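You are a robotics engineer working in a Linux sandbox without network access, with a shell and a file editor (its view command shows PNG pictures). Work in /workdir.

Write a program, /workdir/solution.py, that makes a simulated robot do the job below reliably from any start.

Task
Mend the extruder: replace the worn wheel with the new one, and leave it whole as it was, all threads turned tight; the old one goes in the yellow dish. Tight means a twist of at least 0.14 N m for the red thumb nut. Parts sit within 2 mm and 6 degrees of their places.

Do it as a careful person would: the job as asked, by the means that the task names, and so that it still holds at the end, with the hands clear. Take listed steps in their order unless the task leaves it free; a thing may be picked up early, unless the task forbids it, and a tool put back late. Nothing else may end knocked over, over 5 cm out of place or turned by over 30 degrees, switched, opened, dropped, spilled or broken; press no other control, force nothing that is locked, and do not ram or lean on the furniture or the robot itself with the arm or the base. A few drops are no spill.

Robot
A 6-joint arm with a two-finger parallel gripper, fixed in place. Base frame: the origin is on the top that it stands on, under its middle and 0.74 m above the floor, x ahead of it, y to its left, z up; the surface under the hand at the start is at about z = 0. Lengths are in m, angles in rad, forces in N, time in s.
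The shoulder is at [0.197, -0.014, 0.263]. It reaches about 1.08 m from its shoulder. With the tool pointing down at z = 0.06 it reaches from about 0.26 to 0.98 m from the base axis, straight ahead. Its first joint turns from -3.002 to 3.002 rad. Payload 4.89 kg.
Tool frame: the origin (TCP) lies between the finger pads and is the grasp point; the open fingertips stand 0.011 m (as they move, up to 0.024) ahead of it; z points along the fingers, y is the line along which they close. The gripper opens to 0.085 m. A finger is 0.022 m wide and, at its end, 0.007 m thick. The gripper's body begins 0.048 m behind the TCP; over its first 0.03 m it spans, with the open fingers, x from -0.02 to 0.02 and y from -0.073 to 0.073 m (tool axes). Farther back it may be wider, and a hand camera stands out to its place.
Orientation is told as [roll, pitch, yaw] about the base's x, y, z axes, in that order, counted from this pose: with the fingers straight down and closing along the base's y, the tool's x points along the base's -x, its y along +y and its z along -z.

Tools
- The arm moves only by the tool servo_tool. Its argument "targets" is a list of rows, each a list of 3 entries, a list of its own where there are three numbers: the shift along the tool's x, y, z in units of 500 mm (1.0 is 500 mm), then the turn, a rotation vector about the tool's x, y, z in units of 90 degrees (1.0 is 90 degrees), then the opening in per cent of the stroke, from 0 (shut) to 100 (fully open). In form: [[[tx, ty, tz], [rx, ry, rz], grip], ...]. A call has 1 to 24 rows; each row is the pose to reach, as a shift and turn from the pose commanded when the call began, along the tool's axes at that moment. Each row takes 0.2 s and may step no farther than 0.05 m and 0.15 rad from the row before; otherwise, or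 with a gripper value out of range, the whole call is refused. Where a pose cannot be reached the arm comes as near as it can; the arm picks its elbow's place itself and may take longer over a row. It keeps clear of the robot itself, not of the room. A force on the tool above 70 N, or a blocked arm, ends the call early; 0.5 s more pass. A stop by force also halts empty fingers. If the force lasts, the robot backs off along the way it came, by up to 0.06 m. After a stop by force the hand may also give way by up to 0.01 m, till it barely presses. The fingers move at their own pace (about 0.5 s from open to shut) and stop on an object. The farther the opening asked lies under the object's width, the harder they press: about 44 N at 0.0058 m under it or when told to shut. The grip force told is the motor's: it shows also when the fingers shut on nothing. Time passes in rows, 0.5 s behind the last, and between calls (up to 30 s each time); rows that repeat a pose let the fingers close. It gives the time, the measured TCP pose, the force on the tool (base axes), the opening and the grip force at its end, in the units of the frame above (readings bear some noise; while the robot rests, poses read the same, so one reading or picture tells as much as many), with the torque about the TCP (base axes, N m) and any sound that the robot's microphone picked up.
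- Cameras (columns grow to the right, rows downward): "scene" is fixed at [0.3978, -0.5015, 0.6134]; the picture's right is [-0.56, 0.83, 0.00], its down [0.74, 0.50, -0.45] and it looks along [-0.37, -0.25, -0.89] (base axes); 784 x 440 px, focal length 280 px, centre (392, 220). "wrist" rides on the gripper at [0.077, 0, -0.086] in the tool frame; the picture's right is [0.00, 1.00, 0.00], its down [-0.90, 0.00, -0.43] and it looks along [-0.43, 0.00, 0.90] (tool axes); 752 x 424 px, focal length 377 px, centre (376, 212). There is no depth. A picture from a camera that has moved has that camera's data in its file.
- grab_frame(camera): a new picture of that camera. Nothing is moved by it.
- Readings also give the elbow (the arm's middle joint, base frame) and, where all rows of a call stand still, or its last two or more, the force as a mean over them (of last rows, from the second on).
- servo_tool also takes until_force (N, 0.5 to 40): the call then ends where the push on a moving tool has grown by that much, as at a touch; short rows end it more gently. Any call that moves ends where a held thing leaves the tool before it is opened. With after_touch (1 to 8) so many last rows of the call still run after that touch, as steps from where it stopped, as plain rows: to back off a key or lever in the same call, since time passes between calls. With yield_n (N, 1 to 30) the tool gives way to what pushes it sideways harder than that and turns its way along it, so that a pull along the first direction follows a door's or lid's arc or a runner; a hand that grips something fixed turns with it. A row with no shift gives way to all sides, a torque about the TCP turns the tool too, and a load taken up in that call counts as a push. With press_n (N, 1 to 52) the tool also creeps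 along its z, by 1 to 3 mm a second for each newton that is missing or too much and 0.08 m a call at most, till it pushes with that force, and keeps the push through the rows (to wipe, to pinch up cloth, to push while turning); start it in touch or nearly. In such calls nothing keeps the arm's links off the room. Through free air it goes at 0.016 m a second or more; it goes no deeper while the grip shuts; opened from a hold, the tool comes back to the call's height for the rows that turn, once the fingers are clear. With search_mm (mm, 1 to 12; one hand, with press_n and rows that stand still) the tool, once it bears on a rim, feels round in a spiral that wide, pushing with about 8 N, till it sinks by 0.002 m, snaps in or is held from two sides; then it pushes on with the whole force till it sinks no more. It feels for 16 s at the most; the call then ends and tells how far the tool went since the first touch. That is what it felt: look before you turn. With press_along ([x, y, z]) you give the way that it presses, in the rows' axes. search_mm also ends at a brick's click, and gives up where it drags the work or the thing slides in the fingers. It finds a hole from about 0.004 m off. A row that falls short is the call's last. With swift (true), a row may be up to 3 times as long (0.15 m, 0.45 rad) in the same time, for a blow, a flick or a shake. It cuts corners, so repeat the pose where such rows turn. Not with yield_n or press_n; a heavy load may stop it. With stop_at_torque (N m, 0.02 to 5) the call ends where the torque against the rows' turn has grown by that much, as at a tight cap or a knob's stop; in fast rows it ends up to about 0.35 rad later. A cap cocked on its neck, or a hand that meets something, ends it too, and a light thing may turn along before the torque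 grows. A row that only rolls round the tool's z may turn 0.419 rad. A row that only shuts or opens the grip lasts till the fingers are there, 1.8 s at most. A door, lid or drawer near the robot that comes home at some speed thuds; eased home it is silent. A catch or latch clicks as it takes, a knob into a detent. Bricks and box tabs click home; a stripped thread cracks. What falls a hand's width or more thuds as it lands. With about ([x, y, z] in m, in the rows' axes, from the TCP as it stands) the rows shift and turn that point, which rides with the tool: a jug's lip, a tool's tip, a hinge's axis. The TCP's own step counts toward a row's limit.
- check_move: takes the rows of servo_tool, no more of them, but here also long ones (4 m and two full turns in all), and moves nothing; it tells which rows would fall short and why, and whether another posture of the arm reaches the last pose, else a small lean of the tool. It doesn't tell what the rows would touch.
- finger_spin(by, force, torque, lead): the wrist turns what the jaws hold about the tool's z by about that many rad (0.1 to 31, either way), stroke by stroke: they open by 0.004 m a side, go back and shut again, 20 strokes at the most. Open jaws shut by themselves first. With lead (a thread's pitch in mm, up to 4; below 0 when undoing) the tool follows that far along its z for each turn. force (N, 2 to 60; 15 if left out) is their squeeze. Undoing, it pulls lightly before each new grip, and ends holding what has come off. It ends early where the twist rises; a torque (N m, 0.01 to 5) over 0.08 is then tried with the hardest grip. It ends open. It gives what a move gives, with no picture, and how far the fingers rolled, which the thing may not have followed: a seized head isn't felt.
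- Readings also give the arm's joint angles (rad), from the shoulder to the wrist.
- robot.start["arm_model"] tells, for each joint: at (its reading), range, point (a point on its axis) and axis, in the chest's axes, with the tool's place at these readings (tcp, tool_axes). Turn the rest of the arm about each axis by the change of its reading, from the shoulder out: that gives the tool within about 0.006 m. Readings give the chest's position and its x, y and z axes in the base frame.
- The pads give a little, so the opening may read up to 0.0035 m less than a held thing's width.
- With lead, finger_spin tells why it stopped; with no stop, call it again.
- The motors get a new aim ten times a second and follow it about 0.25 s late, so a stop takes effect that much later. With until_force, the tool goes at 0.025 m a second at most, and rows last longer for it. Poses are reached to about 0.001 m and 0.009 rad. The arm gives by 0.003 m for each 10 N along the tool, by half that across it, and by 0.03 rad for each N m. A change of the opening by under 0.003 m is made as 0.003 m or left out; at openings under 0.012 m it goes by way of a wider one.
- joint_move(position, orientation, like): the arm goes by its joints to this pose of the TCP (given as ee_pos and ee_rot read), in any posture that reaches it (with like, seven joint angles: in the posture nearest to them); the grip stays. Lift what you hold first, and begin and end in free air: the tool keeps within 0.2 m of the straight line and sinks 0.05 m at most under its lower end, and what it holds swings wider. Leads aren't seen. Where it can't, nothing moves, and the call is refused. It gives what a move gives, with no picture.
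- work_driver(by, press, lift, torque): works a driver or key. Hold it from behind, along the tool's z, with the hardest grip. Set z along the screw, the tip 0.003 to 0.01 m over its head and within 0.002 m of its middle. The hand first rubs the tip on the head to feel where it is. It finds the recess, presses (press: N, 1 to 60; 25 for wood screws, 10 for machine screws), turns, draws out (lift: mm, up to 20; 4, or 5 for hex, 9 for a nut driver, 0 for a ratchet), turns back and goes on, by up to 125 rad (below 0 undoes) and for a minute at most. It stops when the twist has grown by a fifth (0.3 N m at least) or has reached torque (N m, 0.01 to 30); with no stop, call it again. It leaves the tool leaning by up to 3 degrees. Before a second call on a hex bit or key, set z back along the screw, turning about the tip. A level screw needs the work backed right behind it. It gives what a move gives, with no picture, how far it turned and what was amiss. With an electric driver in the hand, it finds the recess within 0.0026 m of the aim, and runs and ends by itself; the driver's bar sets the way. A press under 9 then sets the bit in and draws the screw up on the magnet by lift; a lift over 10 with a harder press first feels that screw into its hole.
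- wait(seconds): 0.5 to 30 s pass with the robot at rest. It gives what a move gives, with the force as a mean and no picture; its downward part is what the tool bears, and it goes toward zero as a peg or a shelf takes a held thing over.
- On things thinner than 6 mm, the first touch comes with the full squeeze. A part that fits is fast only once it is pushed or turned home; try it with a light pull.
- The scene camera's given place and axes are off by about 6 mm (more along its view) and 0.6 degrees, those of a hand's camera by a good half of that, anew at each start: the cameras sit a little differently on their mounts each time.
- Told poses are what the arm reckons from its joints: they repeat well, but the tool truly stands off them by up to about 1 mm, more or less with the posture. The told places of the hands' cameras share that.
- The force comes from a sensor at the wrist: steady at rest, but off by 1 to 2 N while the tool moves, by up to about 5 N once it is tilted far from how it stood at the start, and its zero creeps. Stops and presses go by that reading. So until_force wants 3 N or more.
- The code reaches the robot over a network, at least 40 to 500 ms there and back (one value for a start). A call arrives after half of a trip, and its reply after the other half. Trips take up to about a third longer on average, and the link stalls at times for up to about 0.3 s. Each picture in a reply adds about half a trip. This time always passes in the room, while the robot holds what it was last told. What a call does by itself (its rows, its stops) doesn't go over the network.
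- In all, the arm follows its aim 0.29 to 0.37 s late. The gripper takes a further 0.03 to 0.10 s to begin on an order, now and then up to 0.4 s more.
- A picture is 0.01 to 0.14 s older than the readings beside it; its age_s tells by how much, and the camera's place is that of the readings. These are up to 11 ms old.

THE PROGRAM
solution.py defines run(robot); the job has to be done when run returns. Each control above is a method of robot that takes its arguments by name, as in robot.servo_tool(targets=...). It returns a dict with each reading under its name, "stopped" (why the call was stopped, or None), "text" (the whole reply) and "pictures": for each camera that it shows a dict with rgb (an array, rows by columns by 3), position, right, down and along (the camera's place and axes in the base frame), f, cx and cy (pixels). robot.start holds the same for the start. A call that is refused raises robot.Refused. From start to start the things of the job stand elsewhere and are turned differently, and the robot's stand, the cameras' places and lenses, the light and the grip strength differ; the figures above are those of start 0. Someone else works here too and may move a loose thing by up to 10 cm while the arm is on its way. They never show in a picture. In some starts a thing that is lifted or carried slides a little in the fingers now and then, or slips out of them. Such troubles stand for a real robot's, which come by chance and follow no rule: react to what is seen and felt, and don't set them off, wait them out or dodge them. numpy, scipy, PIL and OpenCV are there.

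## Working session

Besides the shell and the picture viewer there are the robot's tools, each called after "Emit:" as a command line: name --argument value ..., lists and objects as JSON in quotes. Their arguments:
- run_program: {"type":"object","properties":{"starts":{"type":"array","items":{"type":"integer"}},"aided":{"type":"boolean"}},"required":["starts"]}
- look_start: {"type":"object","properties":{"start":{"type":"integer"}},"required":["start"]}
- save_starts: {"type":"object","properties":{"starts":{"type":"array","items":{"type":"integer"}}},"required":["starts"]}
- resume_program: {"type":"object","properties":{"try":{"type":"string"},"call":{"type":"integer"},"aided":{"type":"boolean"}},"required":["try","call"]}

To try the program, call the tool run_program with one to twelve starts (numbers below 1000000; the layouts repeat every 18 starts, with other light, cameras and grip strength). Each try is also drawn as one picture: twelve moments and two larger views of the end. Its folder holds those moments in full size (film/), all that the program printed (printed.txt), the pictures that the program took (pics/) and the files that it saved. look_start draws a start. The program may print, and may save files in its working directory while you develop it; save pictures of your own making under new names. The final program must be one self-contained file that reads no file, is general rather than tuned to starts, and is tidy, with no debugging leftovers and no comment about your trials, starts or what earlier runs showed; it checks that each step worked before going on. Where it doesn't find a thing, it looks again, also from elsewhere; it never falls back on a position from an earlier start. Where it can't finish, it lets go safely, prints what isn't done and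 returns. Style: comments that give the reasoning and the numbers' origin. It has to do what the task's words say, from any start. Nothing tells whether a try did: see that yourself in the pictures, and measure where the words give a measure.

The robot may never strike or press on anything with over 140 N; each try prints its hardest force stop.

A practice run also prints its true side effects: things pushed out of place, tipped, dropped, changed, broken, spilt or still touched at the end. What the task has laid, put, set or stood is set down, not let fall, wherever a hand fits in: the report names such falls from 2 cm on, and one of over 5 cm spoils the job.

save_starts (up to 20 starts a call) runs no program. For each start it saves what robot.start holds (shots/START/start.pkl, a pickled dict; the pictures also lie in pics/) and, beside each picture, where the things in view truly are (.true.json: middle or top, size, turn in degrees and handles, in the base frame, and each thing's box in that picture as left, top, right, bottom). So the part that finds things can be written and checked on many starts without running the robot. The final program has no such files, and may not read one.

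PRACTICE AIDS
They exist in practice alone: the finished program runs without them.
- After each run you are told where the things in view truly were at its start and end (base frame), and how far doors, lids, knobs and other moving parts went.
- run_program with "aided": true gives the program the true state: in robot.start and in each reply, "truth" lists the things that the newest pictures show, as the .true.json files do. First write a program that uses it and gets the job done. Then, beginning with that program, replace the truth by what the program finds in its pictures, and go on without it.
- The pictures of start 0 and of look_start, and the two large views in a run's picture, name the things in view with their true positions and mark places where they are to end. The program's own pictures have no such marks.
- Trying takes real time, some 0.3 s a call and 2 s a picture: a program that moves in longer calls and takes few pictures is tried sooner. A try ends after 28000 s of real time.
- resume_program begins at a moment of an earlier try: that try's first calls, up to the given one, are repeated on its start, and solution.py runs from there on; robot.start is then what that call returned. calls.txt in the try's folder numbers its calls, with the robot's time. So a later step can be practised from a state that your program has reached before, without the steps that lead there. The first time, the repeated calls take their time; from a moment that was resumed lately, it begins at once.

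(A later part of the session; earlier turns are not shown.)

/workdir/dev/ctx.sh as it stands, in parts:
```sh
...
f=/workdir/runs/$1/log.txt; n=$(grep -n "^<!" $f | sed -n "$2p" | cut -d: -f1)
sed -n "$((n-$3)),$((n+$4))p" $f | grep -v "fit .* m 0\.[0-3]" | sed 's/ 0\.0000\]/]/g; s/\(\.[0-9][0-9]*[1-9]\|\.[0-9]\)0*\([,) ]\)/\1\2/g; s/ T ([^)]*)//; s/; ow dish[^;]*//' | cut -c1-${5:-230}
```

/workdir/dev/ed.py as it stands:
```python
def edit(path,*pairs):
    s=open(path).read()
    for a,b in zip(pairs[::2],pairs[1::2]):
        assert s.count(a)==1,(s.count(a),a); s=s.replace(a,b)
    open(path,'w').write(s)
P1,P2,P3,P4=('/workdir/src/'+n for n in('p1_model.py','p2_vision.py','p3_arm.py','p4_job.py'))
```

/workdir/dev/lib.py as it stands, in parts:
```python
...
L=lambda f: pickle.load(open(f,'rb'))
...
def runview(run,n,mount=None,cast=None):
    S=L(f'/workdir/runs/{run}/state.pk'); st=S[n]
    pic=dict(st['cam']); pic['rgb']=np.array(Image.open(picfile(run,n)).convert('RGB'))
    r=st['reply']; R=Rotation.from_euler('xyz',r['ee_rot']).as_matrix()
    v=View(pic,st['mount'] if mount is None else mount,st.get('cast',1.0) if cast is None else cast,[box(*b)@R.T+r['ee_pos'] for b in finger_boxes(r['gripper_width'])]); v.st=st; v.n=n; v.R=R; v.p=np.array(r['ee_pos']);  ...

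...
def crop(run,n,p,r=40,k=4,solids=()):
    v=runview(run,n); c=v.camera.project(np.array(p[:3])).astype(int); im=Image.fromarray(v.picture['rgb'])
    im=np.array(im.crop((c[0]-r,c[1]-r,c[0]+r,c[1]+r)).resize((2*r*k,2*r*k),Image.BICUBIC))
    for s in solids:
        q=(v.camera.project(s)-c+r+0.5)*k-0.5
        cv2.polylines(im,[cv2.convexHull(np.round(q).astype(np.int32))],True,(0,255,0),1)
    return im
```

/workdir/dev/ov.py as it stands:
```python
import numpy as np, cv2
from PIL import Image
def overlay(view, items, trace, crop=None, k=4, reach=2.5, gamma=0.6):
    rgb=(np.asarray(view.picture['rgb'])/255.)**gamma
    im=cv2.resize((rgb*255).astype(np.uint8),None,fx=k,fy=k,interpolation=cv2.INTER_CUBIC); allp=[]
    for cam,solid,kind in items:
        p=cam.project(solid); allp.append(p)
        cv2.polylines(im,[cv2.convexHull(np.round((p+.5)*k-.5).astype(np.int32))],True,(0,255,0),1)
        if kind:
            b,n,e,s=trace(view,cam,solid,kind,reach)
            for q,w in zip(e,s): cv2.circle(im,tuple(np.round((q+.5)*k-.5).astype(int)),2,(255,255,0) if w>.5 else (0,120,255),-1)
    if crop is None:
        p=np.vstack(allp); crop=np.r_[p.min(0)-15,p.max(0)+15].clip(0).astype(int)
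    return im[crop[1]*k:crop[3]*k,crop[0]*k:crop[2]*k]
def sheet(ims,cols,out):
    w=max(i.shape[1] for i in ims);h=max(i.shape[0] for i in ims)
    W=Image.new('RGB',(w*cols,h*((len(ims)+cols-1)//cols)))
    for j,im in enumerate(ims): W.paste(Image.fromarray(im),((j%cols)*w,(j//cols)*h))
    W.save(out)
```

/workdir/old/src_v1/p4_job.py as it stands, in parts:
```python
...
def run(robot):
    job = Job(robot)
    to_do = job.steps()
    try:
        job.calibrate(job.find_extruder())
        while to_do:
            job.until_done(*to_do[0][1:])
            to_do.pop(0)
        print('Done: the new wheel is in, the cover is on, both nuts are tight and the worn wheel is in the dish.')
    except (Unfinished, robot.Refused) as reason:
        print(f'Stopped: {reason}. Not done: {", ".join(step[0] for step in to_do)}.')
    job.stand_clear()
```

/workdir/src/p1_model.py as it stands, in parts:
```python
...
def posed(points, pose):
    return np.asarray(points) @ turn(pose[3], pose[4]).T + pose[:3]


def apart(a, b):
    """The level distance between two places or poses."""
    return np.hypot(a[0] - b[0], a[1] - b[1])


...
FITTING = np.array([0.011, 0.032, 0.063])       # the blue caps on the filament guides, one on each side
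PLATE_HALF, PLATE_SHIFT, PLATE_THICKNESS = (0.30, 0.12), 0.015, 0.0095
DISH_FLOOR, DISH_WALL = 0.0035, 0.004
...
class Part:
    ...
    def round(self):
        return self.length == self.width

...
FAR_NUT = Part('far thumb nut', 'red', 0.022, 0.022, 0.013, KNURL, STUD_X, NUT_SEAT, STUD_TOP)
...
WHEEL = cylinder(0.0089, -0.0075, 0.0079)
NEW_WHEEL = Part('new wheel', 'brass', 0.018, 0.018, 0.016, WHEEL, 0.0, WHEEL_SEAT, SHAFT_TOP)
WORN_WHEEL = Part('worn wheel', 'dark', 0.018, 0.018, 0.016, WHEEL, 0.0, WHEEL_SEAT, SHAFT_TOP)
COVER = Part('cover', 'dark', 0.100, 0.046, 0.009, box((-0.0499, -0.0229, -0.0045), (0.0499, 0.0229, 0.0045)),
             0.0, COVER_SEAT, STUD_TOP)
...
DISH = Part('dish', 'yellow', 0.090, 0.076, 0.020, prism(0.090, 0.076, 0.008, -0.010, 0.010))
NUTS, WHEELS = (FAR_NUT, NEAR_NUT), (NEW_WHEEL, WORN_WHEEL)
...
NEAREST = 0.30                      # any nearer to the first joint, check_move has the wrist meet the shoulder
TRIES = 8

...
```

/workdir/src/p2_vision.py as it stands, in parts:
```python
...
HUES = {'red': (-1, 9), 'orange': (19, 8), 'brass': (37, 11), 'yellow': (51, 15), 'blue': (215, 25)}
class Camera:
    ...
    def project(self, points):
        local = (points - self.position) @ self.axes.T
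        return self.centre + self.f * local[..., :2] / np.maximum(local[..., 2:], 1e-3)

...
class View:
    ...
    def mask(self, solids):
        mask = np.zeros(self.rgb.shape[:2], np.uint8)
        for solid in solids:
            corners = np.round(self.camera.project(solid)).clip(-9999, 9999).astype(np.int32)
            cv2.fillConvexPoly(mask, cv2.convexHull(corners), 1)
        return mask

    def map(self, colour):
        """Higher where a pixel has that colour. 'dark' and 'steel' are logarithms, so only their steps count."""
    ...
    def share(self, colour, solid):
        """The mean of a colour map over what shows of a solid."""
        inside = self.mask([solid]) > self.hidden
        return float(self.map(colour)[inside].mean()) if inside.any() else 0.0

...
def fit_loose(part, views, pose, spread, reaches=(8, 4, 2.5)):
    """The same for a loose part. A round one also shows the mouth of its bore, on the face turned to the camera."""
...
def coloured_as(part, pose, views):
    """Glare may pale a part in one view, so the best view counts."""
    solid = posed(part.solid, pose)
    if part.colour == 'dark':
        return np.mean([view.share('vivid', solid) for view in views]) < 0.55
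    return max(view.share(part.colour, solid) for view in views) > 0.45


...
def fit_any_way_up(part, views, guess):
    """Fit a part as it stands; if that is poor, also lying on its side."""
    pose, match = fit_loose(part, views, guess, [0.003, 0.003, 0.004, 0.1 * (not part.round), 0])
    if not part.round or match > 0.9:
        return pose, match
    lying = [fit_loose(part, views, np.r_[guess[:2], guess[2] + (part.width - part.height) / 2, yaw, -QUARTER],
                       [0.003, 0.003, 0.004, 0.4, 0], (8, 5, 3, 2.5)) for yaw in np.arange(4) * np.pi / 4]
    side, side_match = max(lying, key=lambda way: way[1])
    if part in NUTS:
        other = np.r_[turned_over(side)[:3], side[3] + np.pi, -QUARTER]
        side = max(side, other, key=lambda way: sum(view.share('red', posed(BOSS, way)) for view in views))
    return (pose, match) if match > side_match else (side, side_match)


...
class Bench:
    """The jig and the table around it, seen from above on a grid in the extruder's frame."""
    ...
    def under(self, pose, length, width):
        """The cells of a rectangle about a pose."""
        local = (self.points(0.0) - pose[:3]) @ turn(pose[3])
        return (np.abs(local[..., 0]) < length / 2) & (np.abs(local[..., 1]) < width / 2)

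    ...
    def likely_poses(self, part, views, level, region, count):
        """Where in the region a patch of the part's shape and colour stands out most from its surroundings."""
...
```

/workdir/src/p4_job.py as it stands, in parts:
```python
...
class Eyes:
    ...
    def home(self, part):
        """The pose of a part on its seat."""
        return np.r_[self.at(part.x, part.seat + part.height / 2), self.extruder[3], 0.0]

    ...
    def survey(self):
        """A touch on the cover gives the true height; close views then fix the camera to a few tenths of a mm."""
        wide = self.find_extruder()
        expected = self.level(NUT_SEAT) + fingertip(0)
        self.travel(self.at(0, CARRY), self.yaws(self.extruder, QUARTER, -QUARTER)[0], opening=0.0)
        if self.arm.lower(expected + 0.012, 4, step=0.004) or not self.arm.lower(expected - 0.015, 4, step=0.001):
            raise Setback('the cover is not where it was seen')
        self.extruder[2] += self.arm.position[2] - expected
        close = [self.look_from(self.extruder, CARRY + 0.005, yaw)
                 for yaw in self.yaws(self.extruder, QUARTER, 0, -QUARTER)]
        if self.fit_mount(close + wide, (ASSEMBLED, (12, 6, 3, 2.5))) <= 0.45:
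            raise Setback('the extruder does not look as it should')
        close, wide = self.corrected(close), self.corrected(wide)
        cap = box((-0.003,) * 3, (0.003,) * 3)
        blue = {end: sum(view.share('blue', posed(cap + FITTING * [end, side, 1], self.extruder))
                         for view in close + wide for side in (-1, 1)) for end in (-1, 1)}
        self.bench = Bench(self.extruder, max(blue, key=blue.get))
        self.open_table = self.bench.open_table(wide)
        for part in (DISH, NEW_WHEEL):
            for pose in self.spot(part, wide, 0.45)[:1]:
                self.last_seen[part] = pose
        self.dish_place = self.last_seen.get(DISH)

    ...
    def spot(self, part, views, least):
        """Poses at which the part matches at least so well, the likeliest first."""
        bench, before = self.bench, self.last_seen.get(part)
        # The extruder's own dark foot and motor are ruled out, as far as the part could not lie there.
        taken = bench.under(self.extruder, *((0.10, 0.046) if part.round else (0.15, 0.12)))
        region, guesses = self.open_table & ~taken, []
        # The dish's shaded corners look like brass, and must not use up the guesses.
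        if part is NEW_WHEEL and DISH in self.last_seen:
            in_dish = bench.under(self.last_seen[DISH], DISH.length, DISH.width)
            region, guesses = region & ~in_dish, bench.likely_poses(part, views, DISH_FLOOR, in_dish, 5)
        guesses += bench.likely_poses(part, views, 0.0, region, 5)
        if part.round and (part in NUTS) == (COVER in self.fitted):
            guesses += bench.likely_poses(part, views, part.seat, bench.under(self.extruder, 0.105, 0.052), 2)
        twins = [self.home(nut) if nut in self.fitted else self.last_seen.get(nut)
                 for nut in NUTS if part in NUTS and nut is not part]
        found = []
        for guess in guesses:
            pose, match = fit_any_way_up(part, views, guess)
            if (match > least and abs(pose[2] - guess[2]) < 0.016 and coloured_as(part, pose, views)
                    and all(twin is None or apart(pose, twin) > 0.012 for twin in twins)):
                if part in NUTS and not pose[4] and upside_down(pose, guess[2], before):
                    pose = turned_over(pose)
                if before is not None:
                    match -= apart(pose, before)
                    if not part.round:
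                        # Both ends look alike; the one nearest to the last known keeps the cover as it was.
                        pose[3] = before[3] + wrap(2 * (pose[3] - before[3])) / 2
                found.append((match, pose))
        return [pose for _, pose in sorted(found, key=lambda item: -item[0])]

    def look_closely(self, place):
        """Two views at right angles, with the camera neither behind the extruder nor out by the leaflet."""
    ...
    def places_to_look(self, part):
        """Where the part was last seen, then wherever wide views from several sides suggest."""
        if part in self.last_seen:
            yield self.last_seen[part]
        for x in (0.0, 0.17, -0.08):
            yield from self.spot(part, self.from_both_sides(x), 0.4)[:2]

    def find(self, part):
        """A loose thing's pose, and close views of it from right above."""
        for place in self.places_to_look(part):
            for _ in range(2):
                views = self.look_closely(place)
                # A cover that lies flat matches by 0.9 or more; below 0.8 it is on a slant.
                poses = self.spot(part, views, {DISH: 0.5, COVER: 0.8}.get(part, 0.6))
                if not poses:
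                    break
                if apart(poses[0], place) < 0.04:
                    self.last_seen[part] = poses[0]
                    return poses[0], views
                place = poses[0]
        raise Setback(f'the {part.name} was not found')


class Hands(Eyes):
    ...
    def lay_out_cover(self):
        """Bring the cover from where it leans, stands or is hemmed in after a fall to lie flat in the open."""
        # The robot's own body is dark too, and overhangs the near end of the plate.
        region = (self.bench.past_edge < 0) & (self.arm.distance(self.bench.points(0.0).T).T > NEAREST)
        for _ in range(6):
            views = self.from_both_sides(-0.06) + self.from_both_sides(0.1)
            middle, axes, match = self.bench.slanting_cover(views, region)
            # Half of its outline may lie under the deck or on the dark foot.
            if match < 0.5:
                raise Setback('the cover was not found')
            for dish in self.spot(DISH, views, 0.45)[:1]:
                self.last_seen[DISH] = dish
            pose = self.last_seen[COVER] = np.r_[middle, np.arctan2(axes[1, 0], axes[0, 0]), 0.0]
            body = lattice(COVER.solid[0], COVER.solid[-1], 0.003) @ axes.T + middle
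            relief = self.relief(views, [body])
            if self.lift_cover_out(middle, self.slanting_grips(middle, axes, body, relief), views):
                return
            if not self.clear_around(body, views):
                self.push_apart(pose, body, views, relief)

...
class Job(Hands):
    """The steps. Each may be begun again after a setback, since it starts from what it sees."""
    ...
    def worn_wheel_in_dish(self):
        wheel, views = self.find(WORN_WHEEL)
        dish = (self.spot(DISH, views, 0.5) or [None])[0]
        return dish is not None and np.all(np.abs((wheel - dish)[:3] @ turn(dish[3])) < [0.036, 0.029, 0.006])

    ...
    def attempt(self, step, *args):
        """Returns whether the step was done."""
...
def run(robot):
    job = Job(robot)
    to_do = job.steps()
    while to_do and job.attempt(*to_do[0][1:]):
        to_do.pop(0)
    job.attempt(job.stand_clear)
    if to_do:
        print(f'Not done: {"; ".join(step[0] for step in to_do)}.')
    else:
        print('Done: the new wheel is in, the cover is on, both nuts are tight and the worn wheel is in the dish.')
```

```bash
cd /workdir && cat > /tmp/a.py <<'E'
exec(open('/workdir/dev/lib.py').read())
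run='046_start68'
S=L(f'runs/{run}/state.pk'); print([n for n in sorted(S) if 175<n<260]); print(S[125]['cast'])
ims=[]
d=np.array([0.6118,0.2946,0.0129,0.7862,0])
for n in (125,127):
    ims.append(crop(run,n,d,r=130,k=2,solids=[posed(DISH.solid,d)])[60:460,60:460])
    v=runview(run,n); c=v.camera.project(d[:3]).astype(int)
    m=np.dstack([v.map('yellow'),v.map('vivid'),v.map('vivid')*0]); m=np.pad(m,((200,200),(200,200),(0,0)))[c[1]+100:c[1]+300,c[0]+100:c[0]+300]
    ims.append(cv2.resize((m*255).astype(np.uint8),None,fx=2,fy=2))
    w=np.array([0.6123,0.2936,0.0202,0,0]); print(n,v.share('vivid',posed(WHEEL,w)), np.median(v.rgb[v.mask([posed(WHEEL,w)])>0],axis=0))
ims.append(crop(run,125,[0.4045,0.1705,0.024],r=100,k=2))
ims.append(crop(run,127,[0.4045,0.1705,0.024],r=100,k=2))
sheet(ims,3,'dev/t64.png')
E
python3 /tmp/a.py; n=$(grep -n "left the tool" runs/046_start68/log.txt | tail -1 | cut -d: -f1); sed -n "$((n-3)),$((n+50))p" runs/046_start68/log.txt | grep -v "servo  t.* w [0-9.]* *$\|> spot\|> find\|check\|> best\|> on_pin\|m 0.[0-3]" | sed 's/ T ([^)]*)//; s/ 0.0000\]/]/' | cut -c1-130
```

```text
[176, 179, 181, 183, 185, 192, 196, 198, 200, 203, 205, 208, 211, 213, 215, 217, 219, 222, 224, 227, 229, 231, 233, 235, 237, 239, 241, 243, 245, 248, 250, 252, 254, 256, 258]
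[1.0900211  1.0205022  0.88947654]
125 0.5862733721733093 [0.20709307 0.17090555 0.1286303 ]
127 0.5124634504318237 [0.21840236 0.18526274 0.14904146]
   #192 look 
    in_hand [-0.0015 -0.0001 -0.0187 0.0000] 0.8329
 > put_down [0.6110 0.2925 0.0208 0.7908]
  #193 servo  t 721.8000 (0.6116, 0.2937, 0.1396) (-0.0020, -0.0020, -0.2560) F (-0.3000, 0.1000, 0.4000) w 0.0084  STOP stopped i
 <! put_down Setback('a part slipped out of the fingers')
<! scrap Setback('a part slipped out of the fingers')
> empty_hand worn wheel
> scrap
  #196 look 
  #198 look 
     fit yellow [0.6115 0.2930 0.0150 0.8317] m 0.4598
  < spot ()
  #200 look 
  #203 look 
     fit yellow [0.6136 0.2977 0.0062 0.7820] m 0.6388
  < spot ([0.6136 0.2977 0.0062 0.7820])
  #205 look 
  #208 look 
     fit yellow [0.6108 0.2932 0.0195 0.7867] m 0.6562
  < spot ([0.6108 0.2932 0.0195 0.7867])
 < find ([0.6108 0.2932 0.0195 0.7867], (V205, V208))
 > inspect
  #211 look 
  #213 look 
    fit orange [0.5224 0.1693 0.0093 0.7888] m 0.8356
 < inspect (V211, V213)
   extruder [0.5224 0.1693 0.0093 0.7888]
```

View /workdir/dev/t64.png

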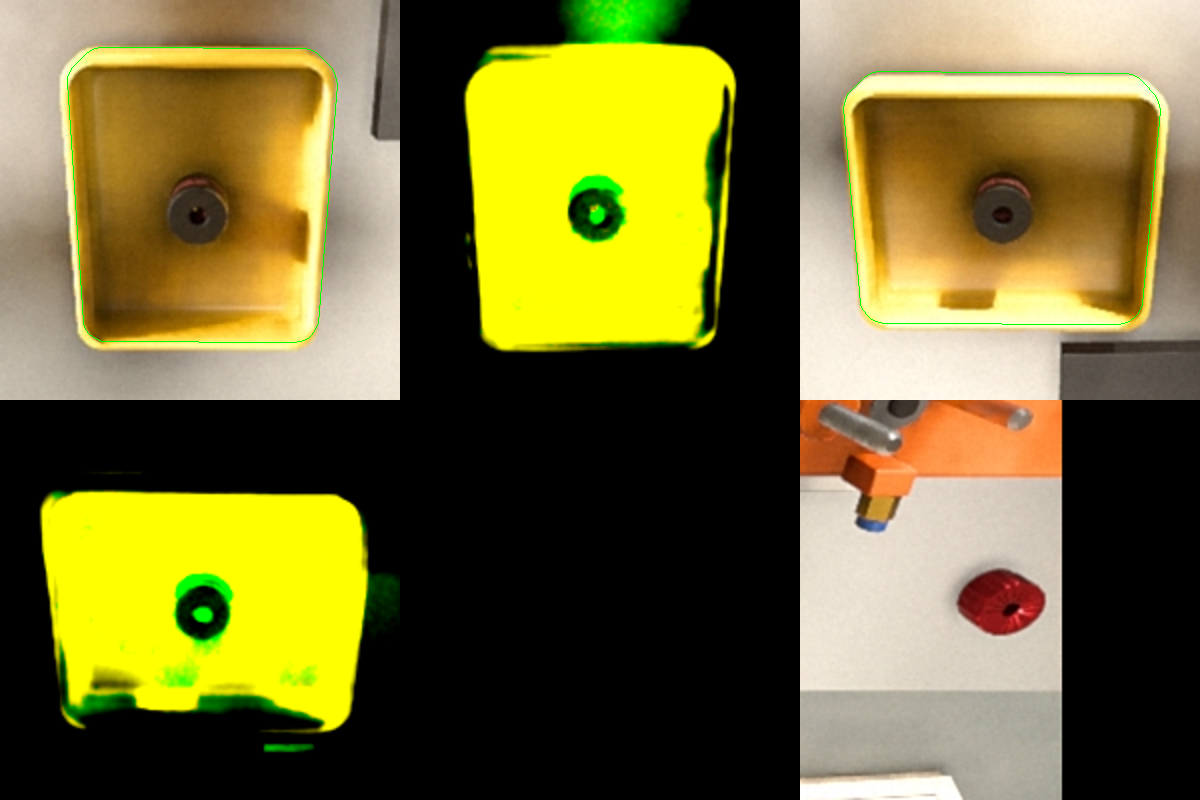

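```bash
cd /workdir && n=$(grep -n "left the tool" runs/046_start68/log.txt | tail -1 | cut -d: -f1); sed -n "$((n+50)),$((n+170))p" runs/046_start68/log.txt | grep "look\|dark.0.5[89]\|dark .0.5[89]\|dark .0.6[01]\|< spot\|<!" | cut -c1-110 | tr '\n' ';' | sed 's/  */ /g' | cut -c1-1500; echo
cat > dev/colstat.py <<'E'
exec(open('/workdir/dev/lib.py').read())
import re,os
rows=[]
for r in sorted(glob.glob('/workdir/runs/036_*')+glob.glob('/workdir/runs/046_*')):
    run=r.split('/')[-1]
    if not os.path.exists(r+'/state.pk'): continue
    looks=[]; part=None; cache={}; cnt={}
    for l in open(r+'/log.txt'):
        m=re.match(r'\s*#(\d+) look',l)
        if m: looks.append(int(m[1]))
        m=re.match(r'\s*> (find|on_pin) (\w+ \w+|cover|dish)',l)
        if m: part=m[2]
        m=re.match(r'\s*< (find \(|on_pin )\[([^\]]*)\]',l)
        if m and part in('worn wheel','new wheel','cover','far thumb','near thumb'):
            key=(part,m[1]); cnt[key]=cnt.get(key,0)+1
            if cnt[key]>2: continue
            pose=np.array(m[2].split(),float); P={'worn wheel':WORN_WHEEL,'new wheel':NEW_WHEEL,'cover':COVER}.get(part,FAR_NUT)
            for n in looks[-2:]:
                v=runview(run,n); ins=v.mask([posed(P.solid,pose)])>v.hidden
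                if not ins.any(): continue
                h,s,val=cv2.split(cv2.cvtColor(v.rgb,cv2.COLOR_RGB2HSV)); sat=s*val/(val+0.04)
                rows.append((run,P.name[:4],m[1][:2],n,v.map('vivid')[ins].mean(),np.median(sat[ins]),np.percentile(sat[ins],25),np.median(val[ins]),np.median(v.rgb[ins].min(axis=1))))
pickle.dump(rows,open('/workdir/dev/colstat.pk','wb'))
for k in sorted({r[1:3] for r in rows}):
    a=np.array([r[4:] for r in rows if r[1:3]==k]); print(k,len(a))
    for name,c in zip(('vivid','medsat','q25sat','medval','min'),a.T): print('   ',name,np.round(np.percentile(c,[0,5,50,95,100]),2))
E
python3 dev/colstat.py
```

```text
 #215 look ; #217 look ; fit dark [0.5973 0.2888 0.0165 0.7895 0.0000] m 0.4133; < spot ([0.5340 0.1840 0.0707 1.8987 -1.5708], [0.4057 0.1711 0.0245 1.4455 -1.5708]); #219 look ; #222 look ; fit dark [0.5892 0.2972 0.0197 2.3926 -1.5708] m 0.7100; < spot ([0.5892 0.2972 0.0197 2.3926 -1.5708]); #224 look ; #227 look ; < spot ([0.3467 0.1394 0.0154 0.7895 0.0000], [0.5295 0.3334 0.0170 -0.7825 -1.5708], [0.5481 0.3179 0.0100; #229 look ; #231 look ; < spot ([0.5038 0.1146 0.0206 0.7682 -1.5708]); #233 look ; #235 look ; < spot (); #237 look ; #239 look ; < spot ([0.4737 0.1648 0.0233 -0.7921 -1.5708]); #241 look ; #243 look ; fit dark [0.5891 0.2967 0.0206 2.4034 -1.5708] m 0.8304; < spot (); #245 look ; #248 look ; < spot ([0.3475 0.1389 0.0166 0.7895 0.0000], [0.5762 0.1790 0.0113 0.8019 -1.5708], [0.5521 0.2102 0.0285 ; #250 look ; #252 look ; < spot ([0.5267 0.1828 0.0771 1.9272 -1.5708], [0.5064 0.1152 0.0184 2.3627 -1.5708]); #254 look ; #256 look ;

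('cove', 'fi') 54
    vivid [0.   0.   0.   0.   0.05]
    medsat [0.01 0.02 0.04 0.06 0.06]
    q25sat [0.01 0.01 0.03 0.04 0.05]
    medval [0.11 0.12 0.19 0.31 0.33]
    min [0.1  0.11 0.18 0.31 0.32]
('cove', 'on') 86
    vivid [0.   0.   0.01 0.02 0.03]
    medsat [0.02 0.03 0.05 0.09 0.09]
    q25sat [0.01 0.02 0.03 0.05 0.05]
    medval [0.09 0.1  0.12 0.18 0.21]
    min [0.08 0.08 0.11 0.17 0.2 ]
('far ', 'fi') 92
    vivid [0.91 0.92 0.94 0.96 0.97]
    medsat [0.73 0.74 0.77 0.78 0.79]
    q25sat [0.6  0.62 0.66 0.69 0.71]
    medval [0.23 0.25 0.33 0.63 0.72]
    min [0.02 0.02 0.06 0.14 0.18]
('far ', 'on') 172
    vivid [0.93 0.95 0.96 0.97 0.98]
    medsat [0.74 0.76 0.77 0.78 0.78]
    q25sat [0.61 0.64 0.68 0.74 0.75]
    medval [0.18 0.21 0.31 0.44 0.73]
    min [0.01 0.02 0.04 0.08 0.16]
('new ', 'fi') 50
    vivid [0.82 0.82 0.88 0.93 0.97]
    medsat [0.52 0.56 0.63 0.68 0.69]
    q25sat [0.41 0.41 0.48 0.55 0.57]
    medval [0.18 0.23 0.42 0.76 0.82]
    min [0.02 0.05 0.14 0.29 0.34]
('new ', 'on') 42
    vivid [0.86 0.87 0.91 0.93 0.94]
    medsat [0.68 0.7  0.72 0.75 0.75]
    q25sat [0.59 0.6  0.65 0.68 0.69]
    medval [0.26 0.26 0.29 0.38 0.41]
    min [0.03 0.03 0.05 0.08 0.09]
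('worn', 'fi') 86
    vivid [0.28 0.31 0.38 0.49 0.59]
    medsat [0.13 0.14 0.21 0.28 0.33]
    q25sat [0.08 0.09 0.16 0.22 0.27]
    medval [0.13 0.14 0.17 0.27 0.29]
    min [0.08 0.09 0.13 0.21 0.25]
('worn', 'on') 44
    vivid [0.17 0.21 0.27 0.37 0.4 ]
    medsat [0.12 0.12 0.17 0.22 0.24]
    q25sat [0.09 0.1  0.13 0.18 0.21]
    medval [0.13 0.14 0.17 0.22 0.25]
    min [0.09 0.1  0.13 0.17 0.19]
```

```bash
cd /workdir && cat > dev/matchstat.py <<'E'
import re,glob,os,numpy as np
rows={}
for r in sorted(glob.glob('/workdir/runs/0[34]*')):
    if not os.path.exists(r+'/log.txt') or r.split('/')[-1]<'033': continue
    part=None; fits={}
    for l in open(r+'/log.txt'):
        m=re.match(r'\s*> find (\w+ \w+|cover|dish)',l)
        if m: part=m[1]
        m=re.match(r'\s*fit \w+ \[([^\]]*)\] m (\S+)',l)
        if m: fits[tuple(m[1].split()[:2])]=float(m[2])
        m=re.match(r'\s*< find \(\[([^\]]*)\]',l)
        if m:
            p=m[1].split(); k=(part.replace('near ','').replace('far ',''),abs(abs(float(p[4]))-1.57)<0.1)
            if tuple(p[:2]) in fits: rows.setdefault(k,[]).append(fits[tuple(p[:2])])
for k,a in sorted(rows.items()): print(k,len(a),np.round(np.sort(a)[:10],2),np.median(a))
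E
python3 dev/matchstat.py
```

```text
('cover', False) 86 [0.81 0.84 0.84 0.84 0.85 0.86 0.87 0.88 0.88 0.92] 0.9901
('dish', False) 29 [0.51 0.54 0.55 0.56 0.58 0.6  0.6  0.66 0.68 0.72] 0.7966
('new wheel', False) 28 [0.86 0.89 0.89 0.89 0.89 0.9  0.9  0.91 0.91 0.93] 0.9366
('new wheel', True) 3 [0.91 0.93 0.99] 0.9297
('thumb', False) 49 [0.84 0.84 0.87 0.87 0.87 0.88 0.89 0.89 0.89 0.89] 0.9396
('thumb', True) 2 [0.83 0.89] 0.8612
('worn wheel', False) 45 [0.84 0.85 0.86 0.86 0.86 0.86 0.86 0.87 0.87 0.88] 0.9279
```

```bash
cd /workdir && cat > /tmp/e.py <<'E'
exec(open('/workdir/dev/ed.py').read())
edit(P1,"""PLATE_HALF, PLATE_SHIFT""","""IDLER = np.array([0.0165, 0.0, 0.062])          # the dark roller beside the shaft
PLATE_HALF, PLATE_SHIFT""")
edit(P2,'''    """Glare may pale a part in one view, so the best view counts."""
    solid = posed(part.solid, pose)
    if part.colour == 'dark':
        return np.mean([view.share('vivid', solid) for view in views]) < 0.55
''','''    """Glare may pale a part in one view, so the most colourful view counts."""
    solid = posed(part.solid, pose)
    if part.colour == 'dark':
        # The worn wheel's rusty groove makes up to 0.6 of it vivid; the new wheel and the nuts are over 0.8.
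        return max(view.share('vivid', solid) for view in views) < 0.72
''',
'''    """Fit a part as it stands; if that is poor, also lying on its side."""
    pose, match = fit_loose(part, views, guess, [0.003, 0.003, 0.004, 0.1 * (not part.round), 0])
''','''    """Fit a part as it stands; if that is poor, also lying on its side. The dish stays on the plate."""
    spread = [0.003, 0.003, 0.004 * (part is not DISH), 0.1 * (not part.round), 0]
    pose, match = fit_loose(part, views, guess, spread)
''')
edit(P4,"""        # The dish's shaded corners look like brass, and must not use up the guesses.
        if part is NEW_WHEEL and DISH in self.last_seen:
""","""        # The dish gets guesses of its own: its shaded corners look like brass, and the worn wheel is dim in them.
        if part in WHEELS and DISH in self.last_seen:
""",
"""        twins = [self.home(nut) if nut in self.fitted else self.last_seen.get(nut)
                 for nut in NUTS if part in NUTS and nut is not part]
""","""        # A nut is not to be taken for the other one, nor the worn wheel for the idler.
        twins = [self.home(nut) if nut in self.fitted else self.last_seen.get(nut)
                 for nut in NUTS if part in NUTS and nut is not part]
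        twins += [posed(IDLER * [bench.facing, 1, 1], self.extruder)] * (part is WORN_WHEEL)
""",
"""all(twin is None or apart(pose, twin) > 0.012 for twin in twins)""","""all(twin is None or np.linalg.norm(pose[:3] - twin[:3]) > 0.013 for twin in twins)""",
"""        for place in self.places_to_look(part):
            for _ in range(2):
                views = self.look_closely(place)
                # A cover that lies flat matches by 0.9 or more; below 0.8 it is on a slant.
                poses = self.spot(part, views, {DISH: 0.5, COVER: 0.8}.get(part, 0.6))
                if not poses:
                    break
                if apart(poses[0], place) < 0.04:
                    self.last_seen[part] = poses[0]
                    return poses[0], views
                place = poses[0]
""","""        # A part in the open matches by 0.8 or more, a look-alike by under 0.7. Less will do once no such match is
        # found anywhere, but not for the cover, which is then on a slant. The dish's rim may be lost in glare.
        for least in {DISH: [DISH_MATCH], COVER: [0.8]}.get(part, [0.77, 0.6]):
            for place in self.places_to_look(part):
                for _ in range(2):
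                    views = self.look_closely(place)
                    poses = self.spot(part, views, least)
                    if not poses:
                        break
                    if apart(poses[0], place) < 0.04:
                        self.last_seen[part] = poses[0]
                        return poses[0], views
                    place = poses[0]
""",
"self.spot(DISH, views, 0.45)[:1]","self.spot(DISH, views, DISH_MATCH)[:1]",
"self.spot(DISH, views, 0.5) or","self.spot(DISH, views, DISH_MATCH) or",
"""        for part in (DISH, NEW_WHEEL):
            for pose in self.spot(part, wide, 0.45)[:1]:""","""        for part, least in ((DISH, DISH_MATCH), (NEW_WHEEL, 0.45)):
            for pose in self.spot(part, wide, least)[:1]:""",
" Less will do once no such match is\n        # found anywhere, but not for the cover, which is then on a slant. The dish's rim may be lost in glare."," Less will do once no such match is\n        # found anywhere, but not for the cover, which is then on a slant.",
"""    while to_do and job.attempt(*to_do[0][1:]):
        to_do.pop(0)
""","""    while to_do:
        _, step, *args = to_do[0]
        # A worn wheel that is off the shaft but astray does not hold up the mending; the last step seeks it again.
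        if not job.attempt(step, *args) and (step != job.scrap or WORN_WHEEL in job.fitted):
            break
        to_do.pop(0)
""")
edit(P1,"TRIES = 8","DISH_MATCH = 0.3                    # glare can take over half of its outline, and nothing else is like it\nTRIES = 8")
E
python3 /tmp/e.py; cat > dev/sp_test.py <<'E'
exec(open('/workdir/dev/lib.py').read())
def job(run,ns,wide):
    vs=[runview(run,n) for n in ns]; st=vs[0].st; ex=st['extruder']
    b=Bench(ex,st['facing']); j=Job.__new__(Job); j.extruder=ex; j.bench=b
    j.fitted={p for p in WHEELS+NUTS+(COVER,) if p.name in st['fitted']}; j.last_seen={p:st['last_seen'][p.name] for p in NUTS+WHEELS+(DISH,) if p.name in st['last_seen']}
    j.open_table=b.past_edge<0.03
    return j,vs
_fa=fit_any_way_up; M={}
def fit_any_way_up(part,views,guess):
    r=_fa(part,views,guess); M[tuple(np.round(r[0][:2],5))]=r[1]; return r
def show(ps): return ' '.join('%s %.2f'%(np.round(p[:3],4),M.get(tuple(np.round(p[:2],5)),-1)) for p in ps)
if __name__=='__main__':
  run='046_start68'
  for ns in ((103,105),(125,127),(173,176),(196,198),(200,203),(215,217),(219,222),(224,227),(229,231),(237,239),(241,243),(245,248),(250,252)):
    j,vs=job(run,ns,0); print(ns,'D',show(j.spot(DISH,vs,0.2)),'W',show(j.spot(WORN_WHEEL,vs,0.4)[:3]))
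E
python3 dev/sp_test.py
```

```text
(103, 105) D [0.6118 0.2931 0.0193] 0.53 W [0.5223 0.1684 0.0723] 0.70 [0.549  0.3166 0.0128] 0.53 [0.4786 0.2687 0.022 ] 0.50
(125, 127) D [0.6118 0.2931 0.0193] 0.60 W [0.6123 0.2936 0.0203] 0.84 [0.5488 0.3169 0.0122] 0.51 [0.4784 0.2714 0.0214] 0.54
(173, 176) D [0.6112 0.2929 0.0193] 0.59 W [0.6115 0.2941 0.0195] 0.83 [0.5495 0.3161 0.0147] 0.48 [0.4745 0.2682 0.0171] 0.51
(196, 198) D [0.6115 0.2935 0.0193] 0.61 W [0.5764 0.1838 0.0182] 0.52 [0.4913 0.2573 0.0161] 0.50
(200, 203) D [0.6088 0.2972 0.0193] 0.43 W [0.3457 0.1399 0.014 ] 1.00 [0.4723 0.2744 0.0173] 0.61 [0.548  0.3182 0.0101] 0.54
(215, 217) D [0.6114 0.2938 0.0193] 0.54 W [0.5488 0.3173 0.0114] 0.51 [0.4786 0.2708 0.0212] 0.56 [0.4952 0.2573 0.0202] 0.49
(219, 222) D [0.6047 0.3007 0.0193] 0.55 W [0.5497 0.3104 0.0204] 0.54
(224, 227) D [0.6089 0.2972 0.0193] 0.33 W [0.5295 0.3336 0.0169] 0.58 [0.5479 0.3164 0.0159] 0.55 [0.4725 0.2739 0.0183] 0.60
(229, 231) D  W [0.5047 0.1146 0.0196] 0.67 [0.4895 0.2562 0.0153] 0.45 [0.4697 0.278  0.013 ] 0.44
(237, 239) D [0.6123 0.2939 0.0193] 0.55 W [0.4729 0.164  0.0218] 0.74 [0.5464 0.2119 0.0162] 0.47 [0.4896 0.1834 0.0104] 0.52
(241, 243) D [0.6125 0.295  0.0193] 0.73 W [0.55   0.3188 0.0108] 0.49 [0.4908 0.2569 0.0128] 0.49 [0.5403 0.3341 0.0148] 0.43
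(245, 248) D [0.6086 0.2957 0.0193] 0.36 W [0.3482 0.1391 0.0173] 0.98 [0.55   0.2111 0.0262] 0.56
(250, 252) D  W [0.5024 0.1141 0.0164] 0.73 [0.4904 0.2571 0.0138] 0.45 [0.4699 0.2781 0.0128] 0.43
```

```bash
cd /workdir && cat > /tmp/a.py <<'E'
__name__='x'
exec(open('/workdir/dev/sp_test.py').read())
run='046_start68'; ims=[]
for ns,p in (((219,222),[0.5892,0.2972,0.0197,2.3926,-1.57]),((241,243),[0.5891,0.2967,0.0206,2.4034,-1.57]),((200,203),[0.3457,0.1399,0.014,0,0]),((237,239),[0.4729,0.164,0.0218,-0.79,-1.57]),((250,252),[0.5024,0.1141,0.0164,2.36,-1.57])):
    p=np.array(p)
    for n in ns:
        v=runview(run,n); print(n,round(v.share('vivid',posed(WHEEL,p)),2),end='; ')
        ims.append(crop(run,n,p,r=50,k=2,solids=[posed(WHEEL,p)]))
sheet(ims,5,'dev/t64.png')
j,vs=job(run,(241,243),0); print(j.last_seen[DISH]); print(np.round(j.bench.likely_poses(WORN_WHEEL,vs,DISH_FLOOR,j.bench.under(j.last_seen[DISH],.09,.076),5),4))
E
python3 /tmp/a.py
```

```text
219 0.79; 222 0.0; 241 0.81; 243 0.76; 200 0.47; 203 0.72; 237 0.0; 239 0.0; 250 0.0; 252 0.0; [0.61078518 0.29323581 0.0195076  0.786737   0.        ]
[[0.5842 0.2911 0.0208 0.7888 0.    ]
 [0.5559 0.2854 0.0208 0.7888 0.    ]]
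```

View /workdir/dev/t64.png

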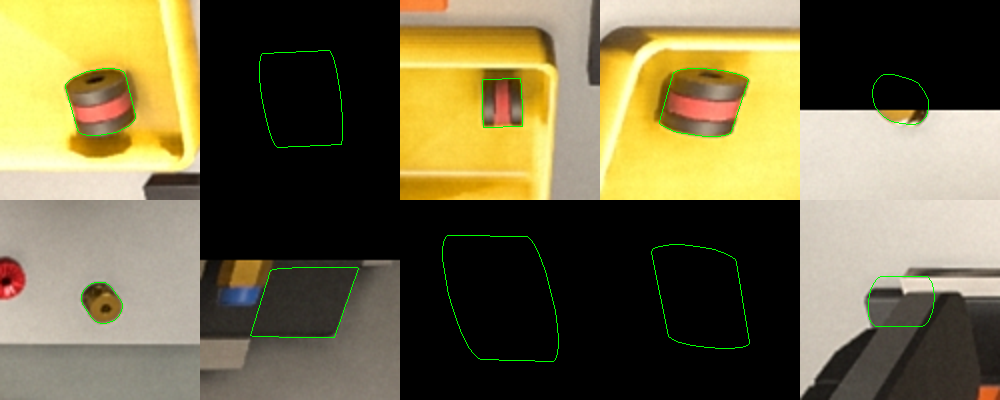

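```bash
cd /workdir && cat > dev/colstat2.py <<'E'
exec(open('/workdir/dev/lib.py').read())
import re,os
rows=[]
def feat(run,ns,P,pose):
    out=[]
    for n in ns:
        v=runview(run,n); s=posed(P.solid,pose); out.append([v.share(c,s) for c in ('brass','red','orange','yellow','vivid')])
    return np.max(out,axis=0)
for r in sorted(glob.glob('/workdir/runs/036_*')+glob.glob('/workdir/runs/046_*')):
    run=r.split('/')[-1]
    if not os.path.exists(r+'/state.pk'): continue
    looks=[]; part=None; cnt={}; S=L(r+'/state.pk')
    wide=[n for n in sorted(S) if abs(S[n]['reply']['ee_pos'][2]-0.309)<0.005][:4]
    for l in open(r+'/log.txt'):
        m=re.match(r'\s*#(\d+) look',l)
        if m: looks.append(int(m[1]))
        m=re.match(r'\s*> (find|on_pin) (\w+ \w+|cover|dish)',l)
        if m: part=m[2]
        m=re.match(r'\s*< (find \(|on_pin )\[([^\]]*)\]',l)
        if m and part in('worn wheel','new wheel','far thumb'):
            key=(part,m[1]); cnt[key]=cnt.get(key,0)+1
            if cnt[key]>(3 if part[0]=='w' else 1): continue
            pose=np.array(m[2].split(),float); P={'worn wheel':WORN_WHEEL,'new wheel':NEW_WHEEL}.get(part,FAR_NUT)
            rows.append((P.name[:4],m[1][:2],*feat(run,looks[-2:],P,pose)))
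            if part=='new wheel' and m[1][0]=='f':
                p=S[max(wide)+10 if 0 else sorted(S)[12]]['last_seen'].get('new wheel')
                if p is not None:
                    st=S[sorted(S)[12]]; o=[]
                    for n in wide[:3]:
                        v=runview(run,n,st['mount'],st['cast']); s=posed(WHEEL,p); o.append([v.share(c,s) for c in ('brass','red','orange','yellow','vivid')])
                    rows.append(('new ','wide',*np.max(o,axis=0)))
for k in sorted({r[:2] for r in rows}):
    a=np.array([r[2:] for r in rows if r[:2]==k]); print(k,len(a),*['%s %s'%(name,np.round(np.percentile(c,[0,50,100]),2)) for name,c in zip(('brass','red','orange','yellow','vivid'),a.T)])
for ns,p in (((219,222),[0.5892,0.2972,0.0197,2.3926,-1.57]),((241,243),[0.5891,0.2967,0.0206,2.4034,-1.57]),((200,203),[0.3457,0.1399,0.014,0,0])):
    print(np.round(feat('046_start68',ns,WORN_WHEEL,np.array(p)),2))
E
python3 dev/colstat2.py
```

```text
('far ', 'fi') 20 brass [0. 0. 0.] red [0.93 0.94 0.95] orange [0. 0. 0.] yellow [0. 0. 0.] vivid [0.93 0.94 0.97]
('far ', 'on') 23 brass [0.   0.03 0.04] red [0.93 0.96 0.98] orange [0.   0.03 0.03] yellow [0.   0.01 0.02] vivid [0.95 0.97 0.98]
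('new ', 'fi') 21 brass [0.81 0.86 0.93] red [0.   0.   0.01] orange [0.01 0.03 0.06] yellow [0.59 0.77 0.87] vivid [0.84 0.89 0.97]
('new ', 'on') 21 brass [0.69 0.75 0.81] red [0. 0. 0.] orange [0.15 0.2  0.29] yellow [0.42 0.5  0.53] vivid [0.89 0.93 0.94]
('new ', 'wide') 21 brass [0.64 0.76 0.85] red [0.   0.   0.06] orange [0.   0.01 0.06] yellow [0.61 0.69 0.88] vivid [0.64 0.77 0.9 ]
('worn', 'fi') 44 brass [0.27 0.35 0.51] red [0.   0.   0.02] orange [0.01 0.06 0.19] yellow [0.17 0.24 0.33] vivid [0.31 0.38 0.59]
('worn', 'on') 22 brass [0.   0.01 0.06] red [0.05 0.09 0.12] orange [0.14 0.19 0.28] yellow [0.   0.   0.01] vivid [0.23 0.27 0.4 ]
[0.47 0.2  0.07 0.39 0.79]
[0.41 0.24 0.11 0.38 0.81]
[0.72 0.   0.   0.69 0.72]
```

```bash
cd /workdir && cat > /tmp/e.py <<'E'
exec(open('/workdir/dev/ed.py').read())
edit(P2,'''        # The worn wheel's rusty groove makes up to 0.6 of it vivid; the new wheel and the nuts are over 0.8.
        return max(view.share('vivid', solid) for view in views) < 0.72
''','''        # The worn wheel has a red band and mirrors the dish, but no one hue fills much more than half of it.
        return max(view.share(colour, solid) for view in views for colour in HUES) < 0.65
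''')
edit(P4,"""        # A nut is not to be taken for the other one, nor the worn wheel for the idler.
        twins = [self.home(nut) if nut in self.fitted else self.last_seen.get(nut)
                 for nut in NUTS if part in NUTS and nut is not part]
""","""        # A nut or a wheel is not to be taken for the other one, nor the worn wheel for the idler.
        twins = [self.home(twin) if twin in self.fitted else self.last_seen.get(twin)
                 for pair in (NUTS, WHEELS) for twin in pair if part in pair and twin is not part]
""")
E
python3 /tmp/e.py; python3 dev/sp_test.py
```

```text
(103, 105) D [0.6118 0.2931 0.0193] 0.53 W [0.5223 0.1684 0.0723] 0.70 [0.549  0.3166 0.0128] 0.53 [0.4786 0.2687 0.022 ] 0.50
(125, 127) D [0.6118 0.2931 0.0193] 0.60 W [0.6123 0.2936 0.0203] 0.84 [0.5488 0.3169 0.0122] 0.51 [0.4784 0.2714 0.0214] 0.54
(173, 176) D [0.6112 0.2929 0.0193] 0.59 W [0.6115 0.2941 0.0195] 0.83 [0.5495 0.3161 0.0147] 0.48 [0.4745 0.2682 0.0171] 0.51
(196, 198) D [0.6115 0.2935 0.0193] 0.61 W [0.5764 0.1838 0.0182] 0.52 [0.4913 0.2573 0.0161] 0.50
(200, 203) D [0.6088 0.2972 0.0193] 0.43 W [0.5891 0.2968 0.0199] 0.91 [0.4723 0.2744 0.0173] 0.61 [0.548  0.3182 0.0101] 0.54
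(215, 217) D [0.6114 0.2938 0.0193] 0.54 W [0.5488 0.3173 0.0114] 0.51 [0.4786 0.2708 0.0212] 0.56 [0.4952 0.2573 0.0202] 0.49
(219, 222) D [0.6047 0.3007 0.0193] 0.55 W [0.5891 0.296  0.0214] 0.72 [0.5497 0.3104 0.0204] 0.54 [0.5824 0.3073 0.0166] 0.44
(224, 227) D [0.6089 0.2972 0.0193] 0.33 W [0.5893 0.2968 0.0191] 0.88 [0.5295 0.3336 0.0169] 0.58 [0.5479 0.3164 0.0159] 0.55
(229, 231) D  W [0.5047 0.1146 0.0196] 0.67 [0.4895 0.2562 0.0153] 0.45 [0.4697 0.278  0.013 ] 0.44
(237, 239) D [0.6123 0.2939 0.0193] 0.55 W [0.5895 0.2961 0.0207] 0.90 [0.4729 0.164  0.0218] 0.74 [0.5464 0.2119 0.0162] 0.47
(241, 243) D [0.6125 0.295  0.0193] 0.73 W [0.5891 0.2967 0.0207] 0.83 [0.55   0.3188 0.0108] 0.49 [0.4908 0.2569 0.0128] 0.49
(245, 248) D [0.6086 0.2957 0.0193] 0.36 W [0.5889 0.2957 0.0191] 0.90 [0.55   0.2111 0.0262] 0.56
(250, 252) D  W [0.5024 0.1141 0.0164] 0.73 [0.4904 0.2571 0.0138] 0.45 [0.4699 0.2781 0.0128] 0.43
```

```bash
cd /workdir && cat > /tmp/a.py <<'E'
__name__='x'
exec(open('/workdir/dev/sp_test.py').read())
run='046_start68'; ims=[]
p=np.array([0.5891,0.2967,0.0206,2.4034,-1.57])
for ns in ((196,198),(215,217)):
    j,vs=job(run,ns,0); g=j.bench.likely_poses(WORN_WHEEL,vs,DISH_FLOOR,j.bench.under(j.last_seen[DISH],.09,.076),5); print(np.round(g,4)[:,:2].tolist())
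    print(fit_any_way_up(WORN_WHEEL,vs,np.r_[p[:3],0,0]))
    for n in ns:
        ims.append(crop(run,n,p,r=70,k=2,solids=[posed(WHEEL,x) for x in g]))
sheet(ims,4,'dev/t64.png')
E
python3 /tmp/a.py
```

```text
[[0.6547, 0.2998], [0.5854, 0.3037], [0.601, 0.291], [0.5898, 0.2655], [0.6069, 0.2486]]
(array([ 0.58933424,  0.29584895,  0.02084505,  2.40872008, -1.57079633]), 0.5966834342981533)
[[0.5969, 0.2898], [0.6548, 0.2999], [0.5827, 0.3067], [0.6422, 0.2871], [0.5899, 0.2657]]
(array([ 0.58948846,  0.29622603,  0.01983314,  2.4028209 , -1.57079633]), 0.6404954968500431)
```

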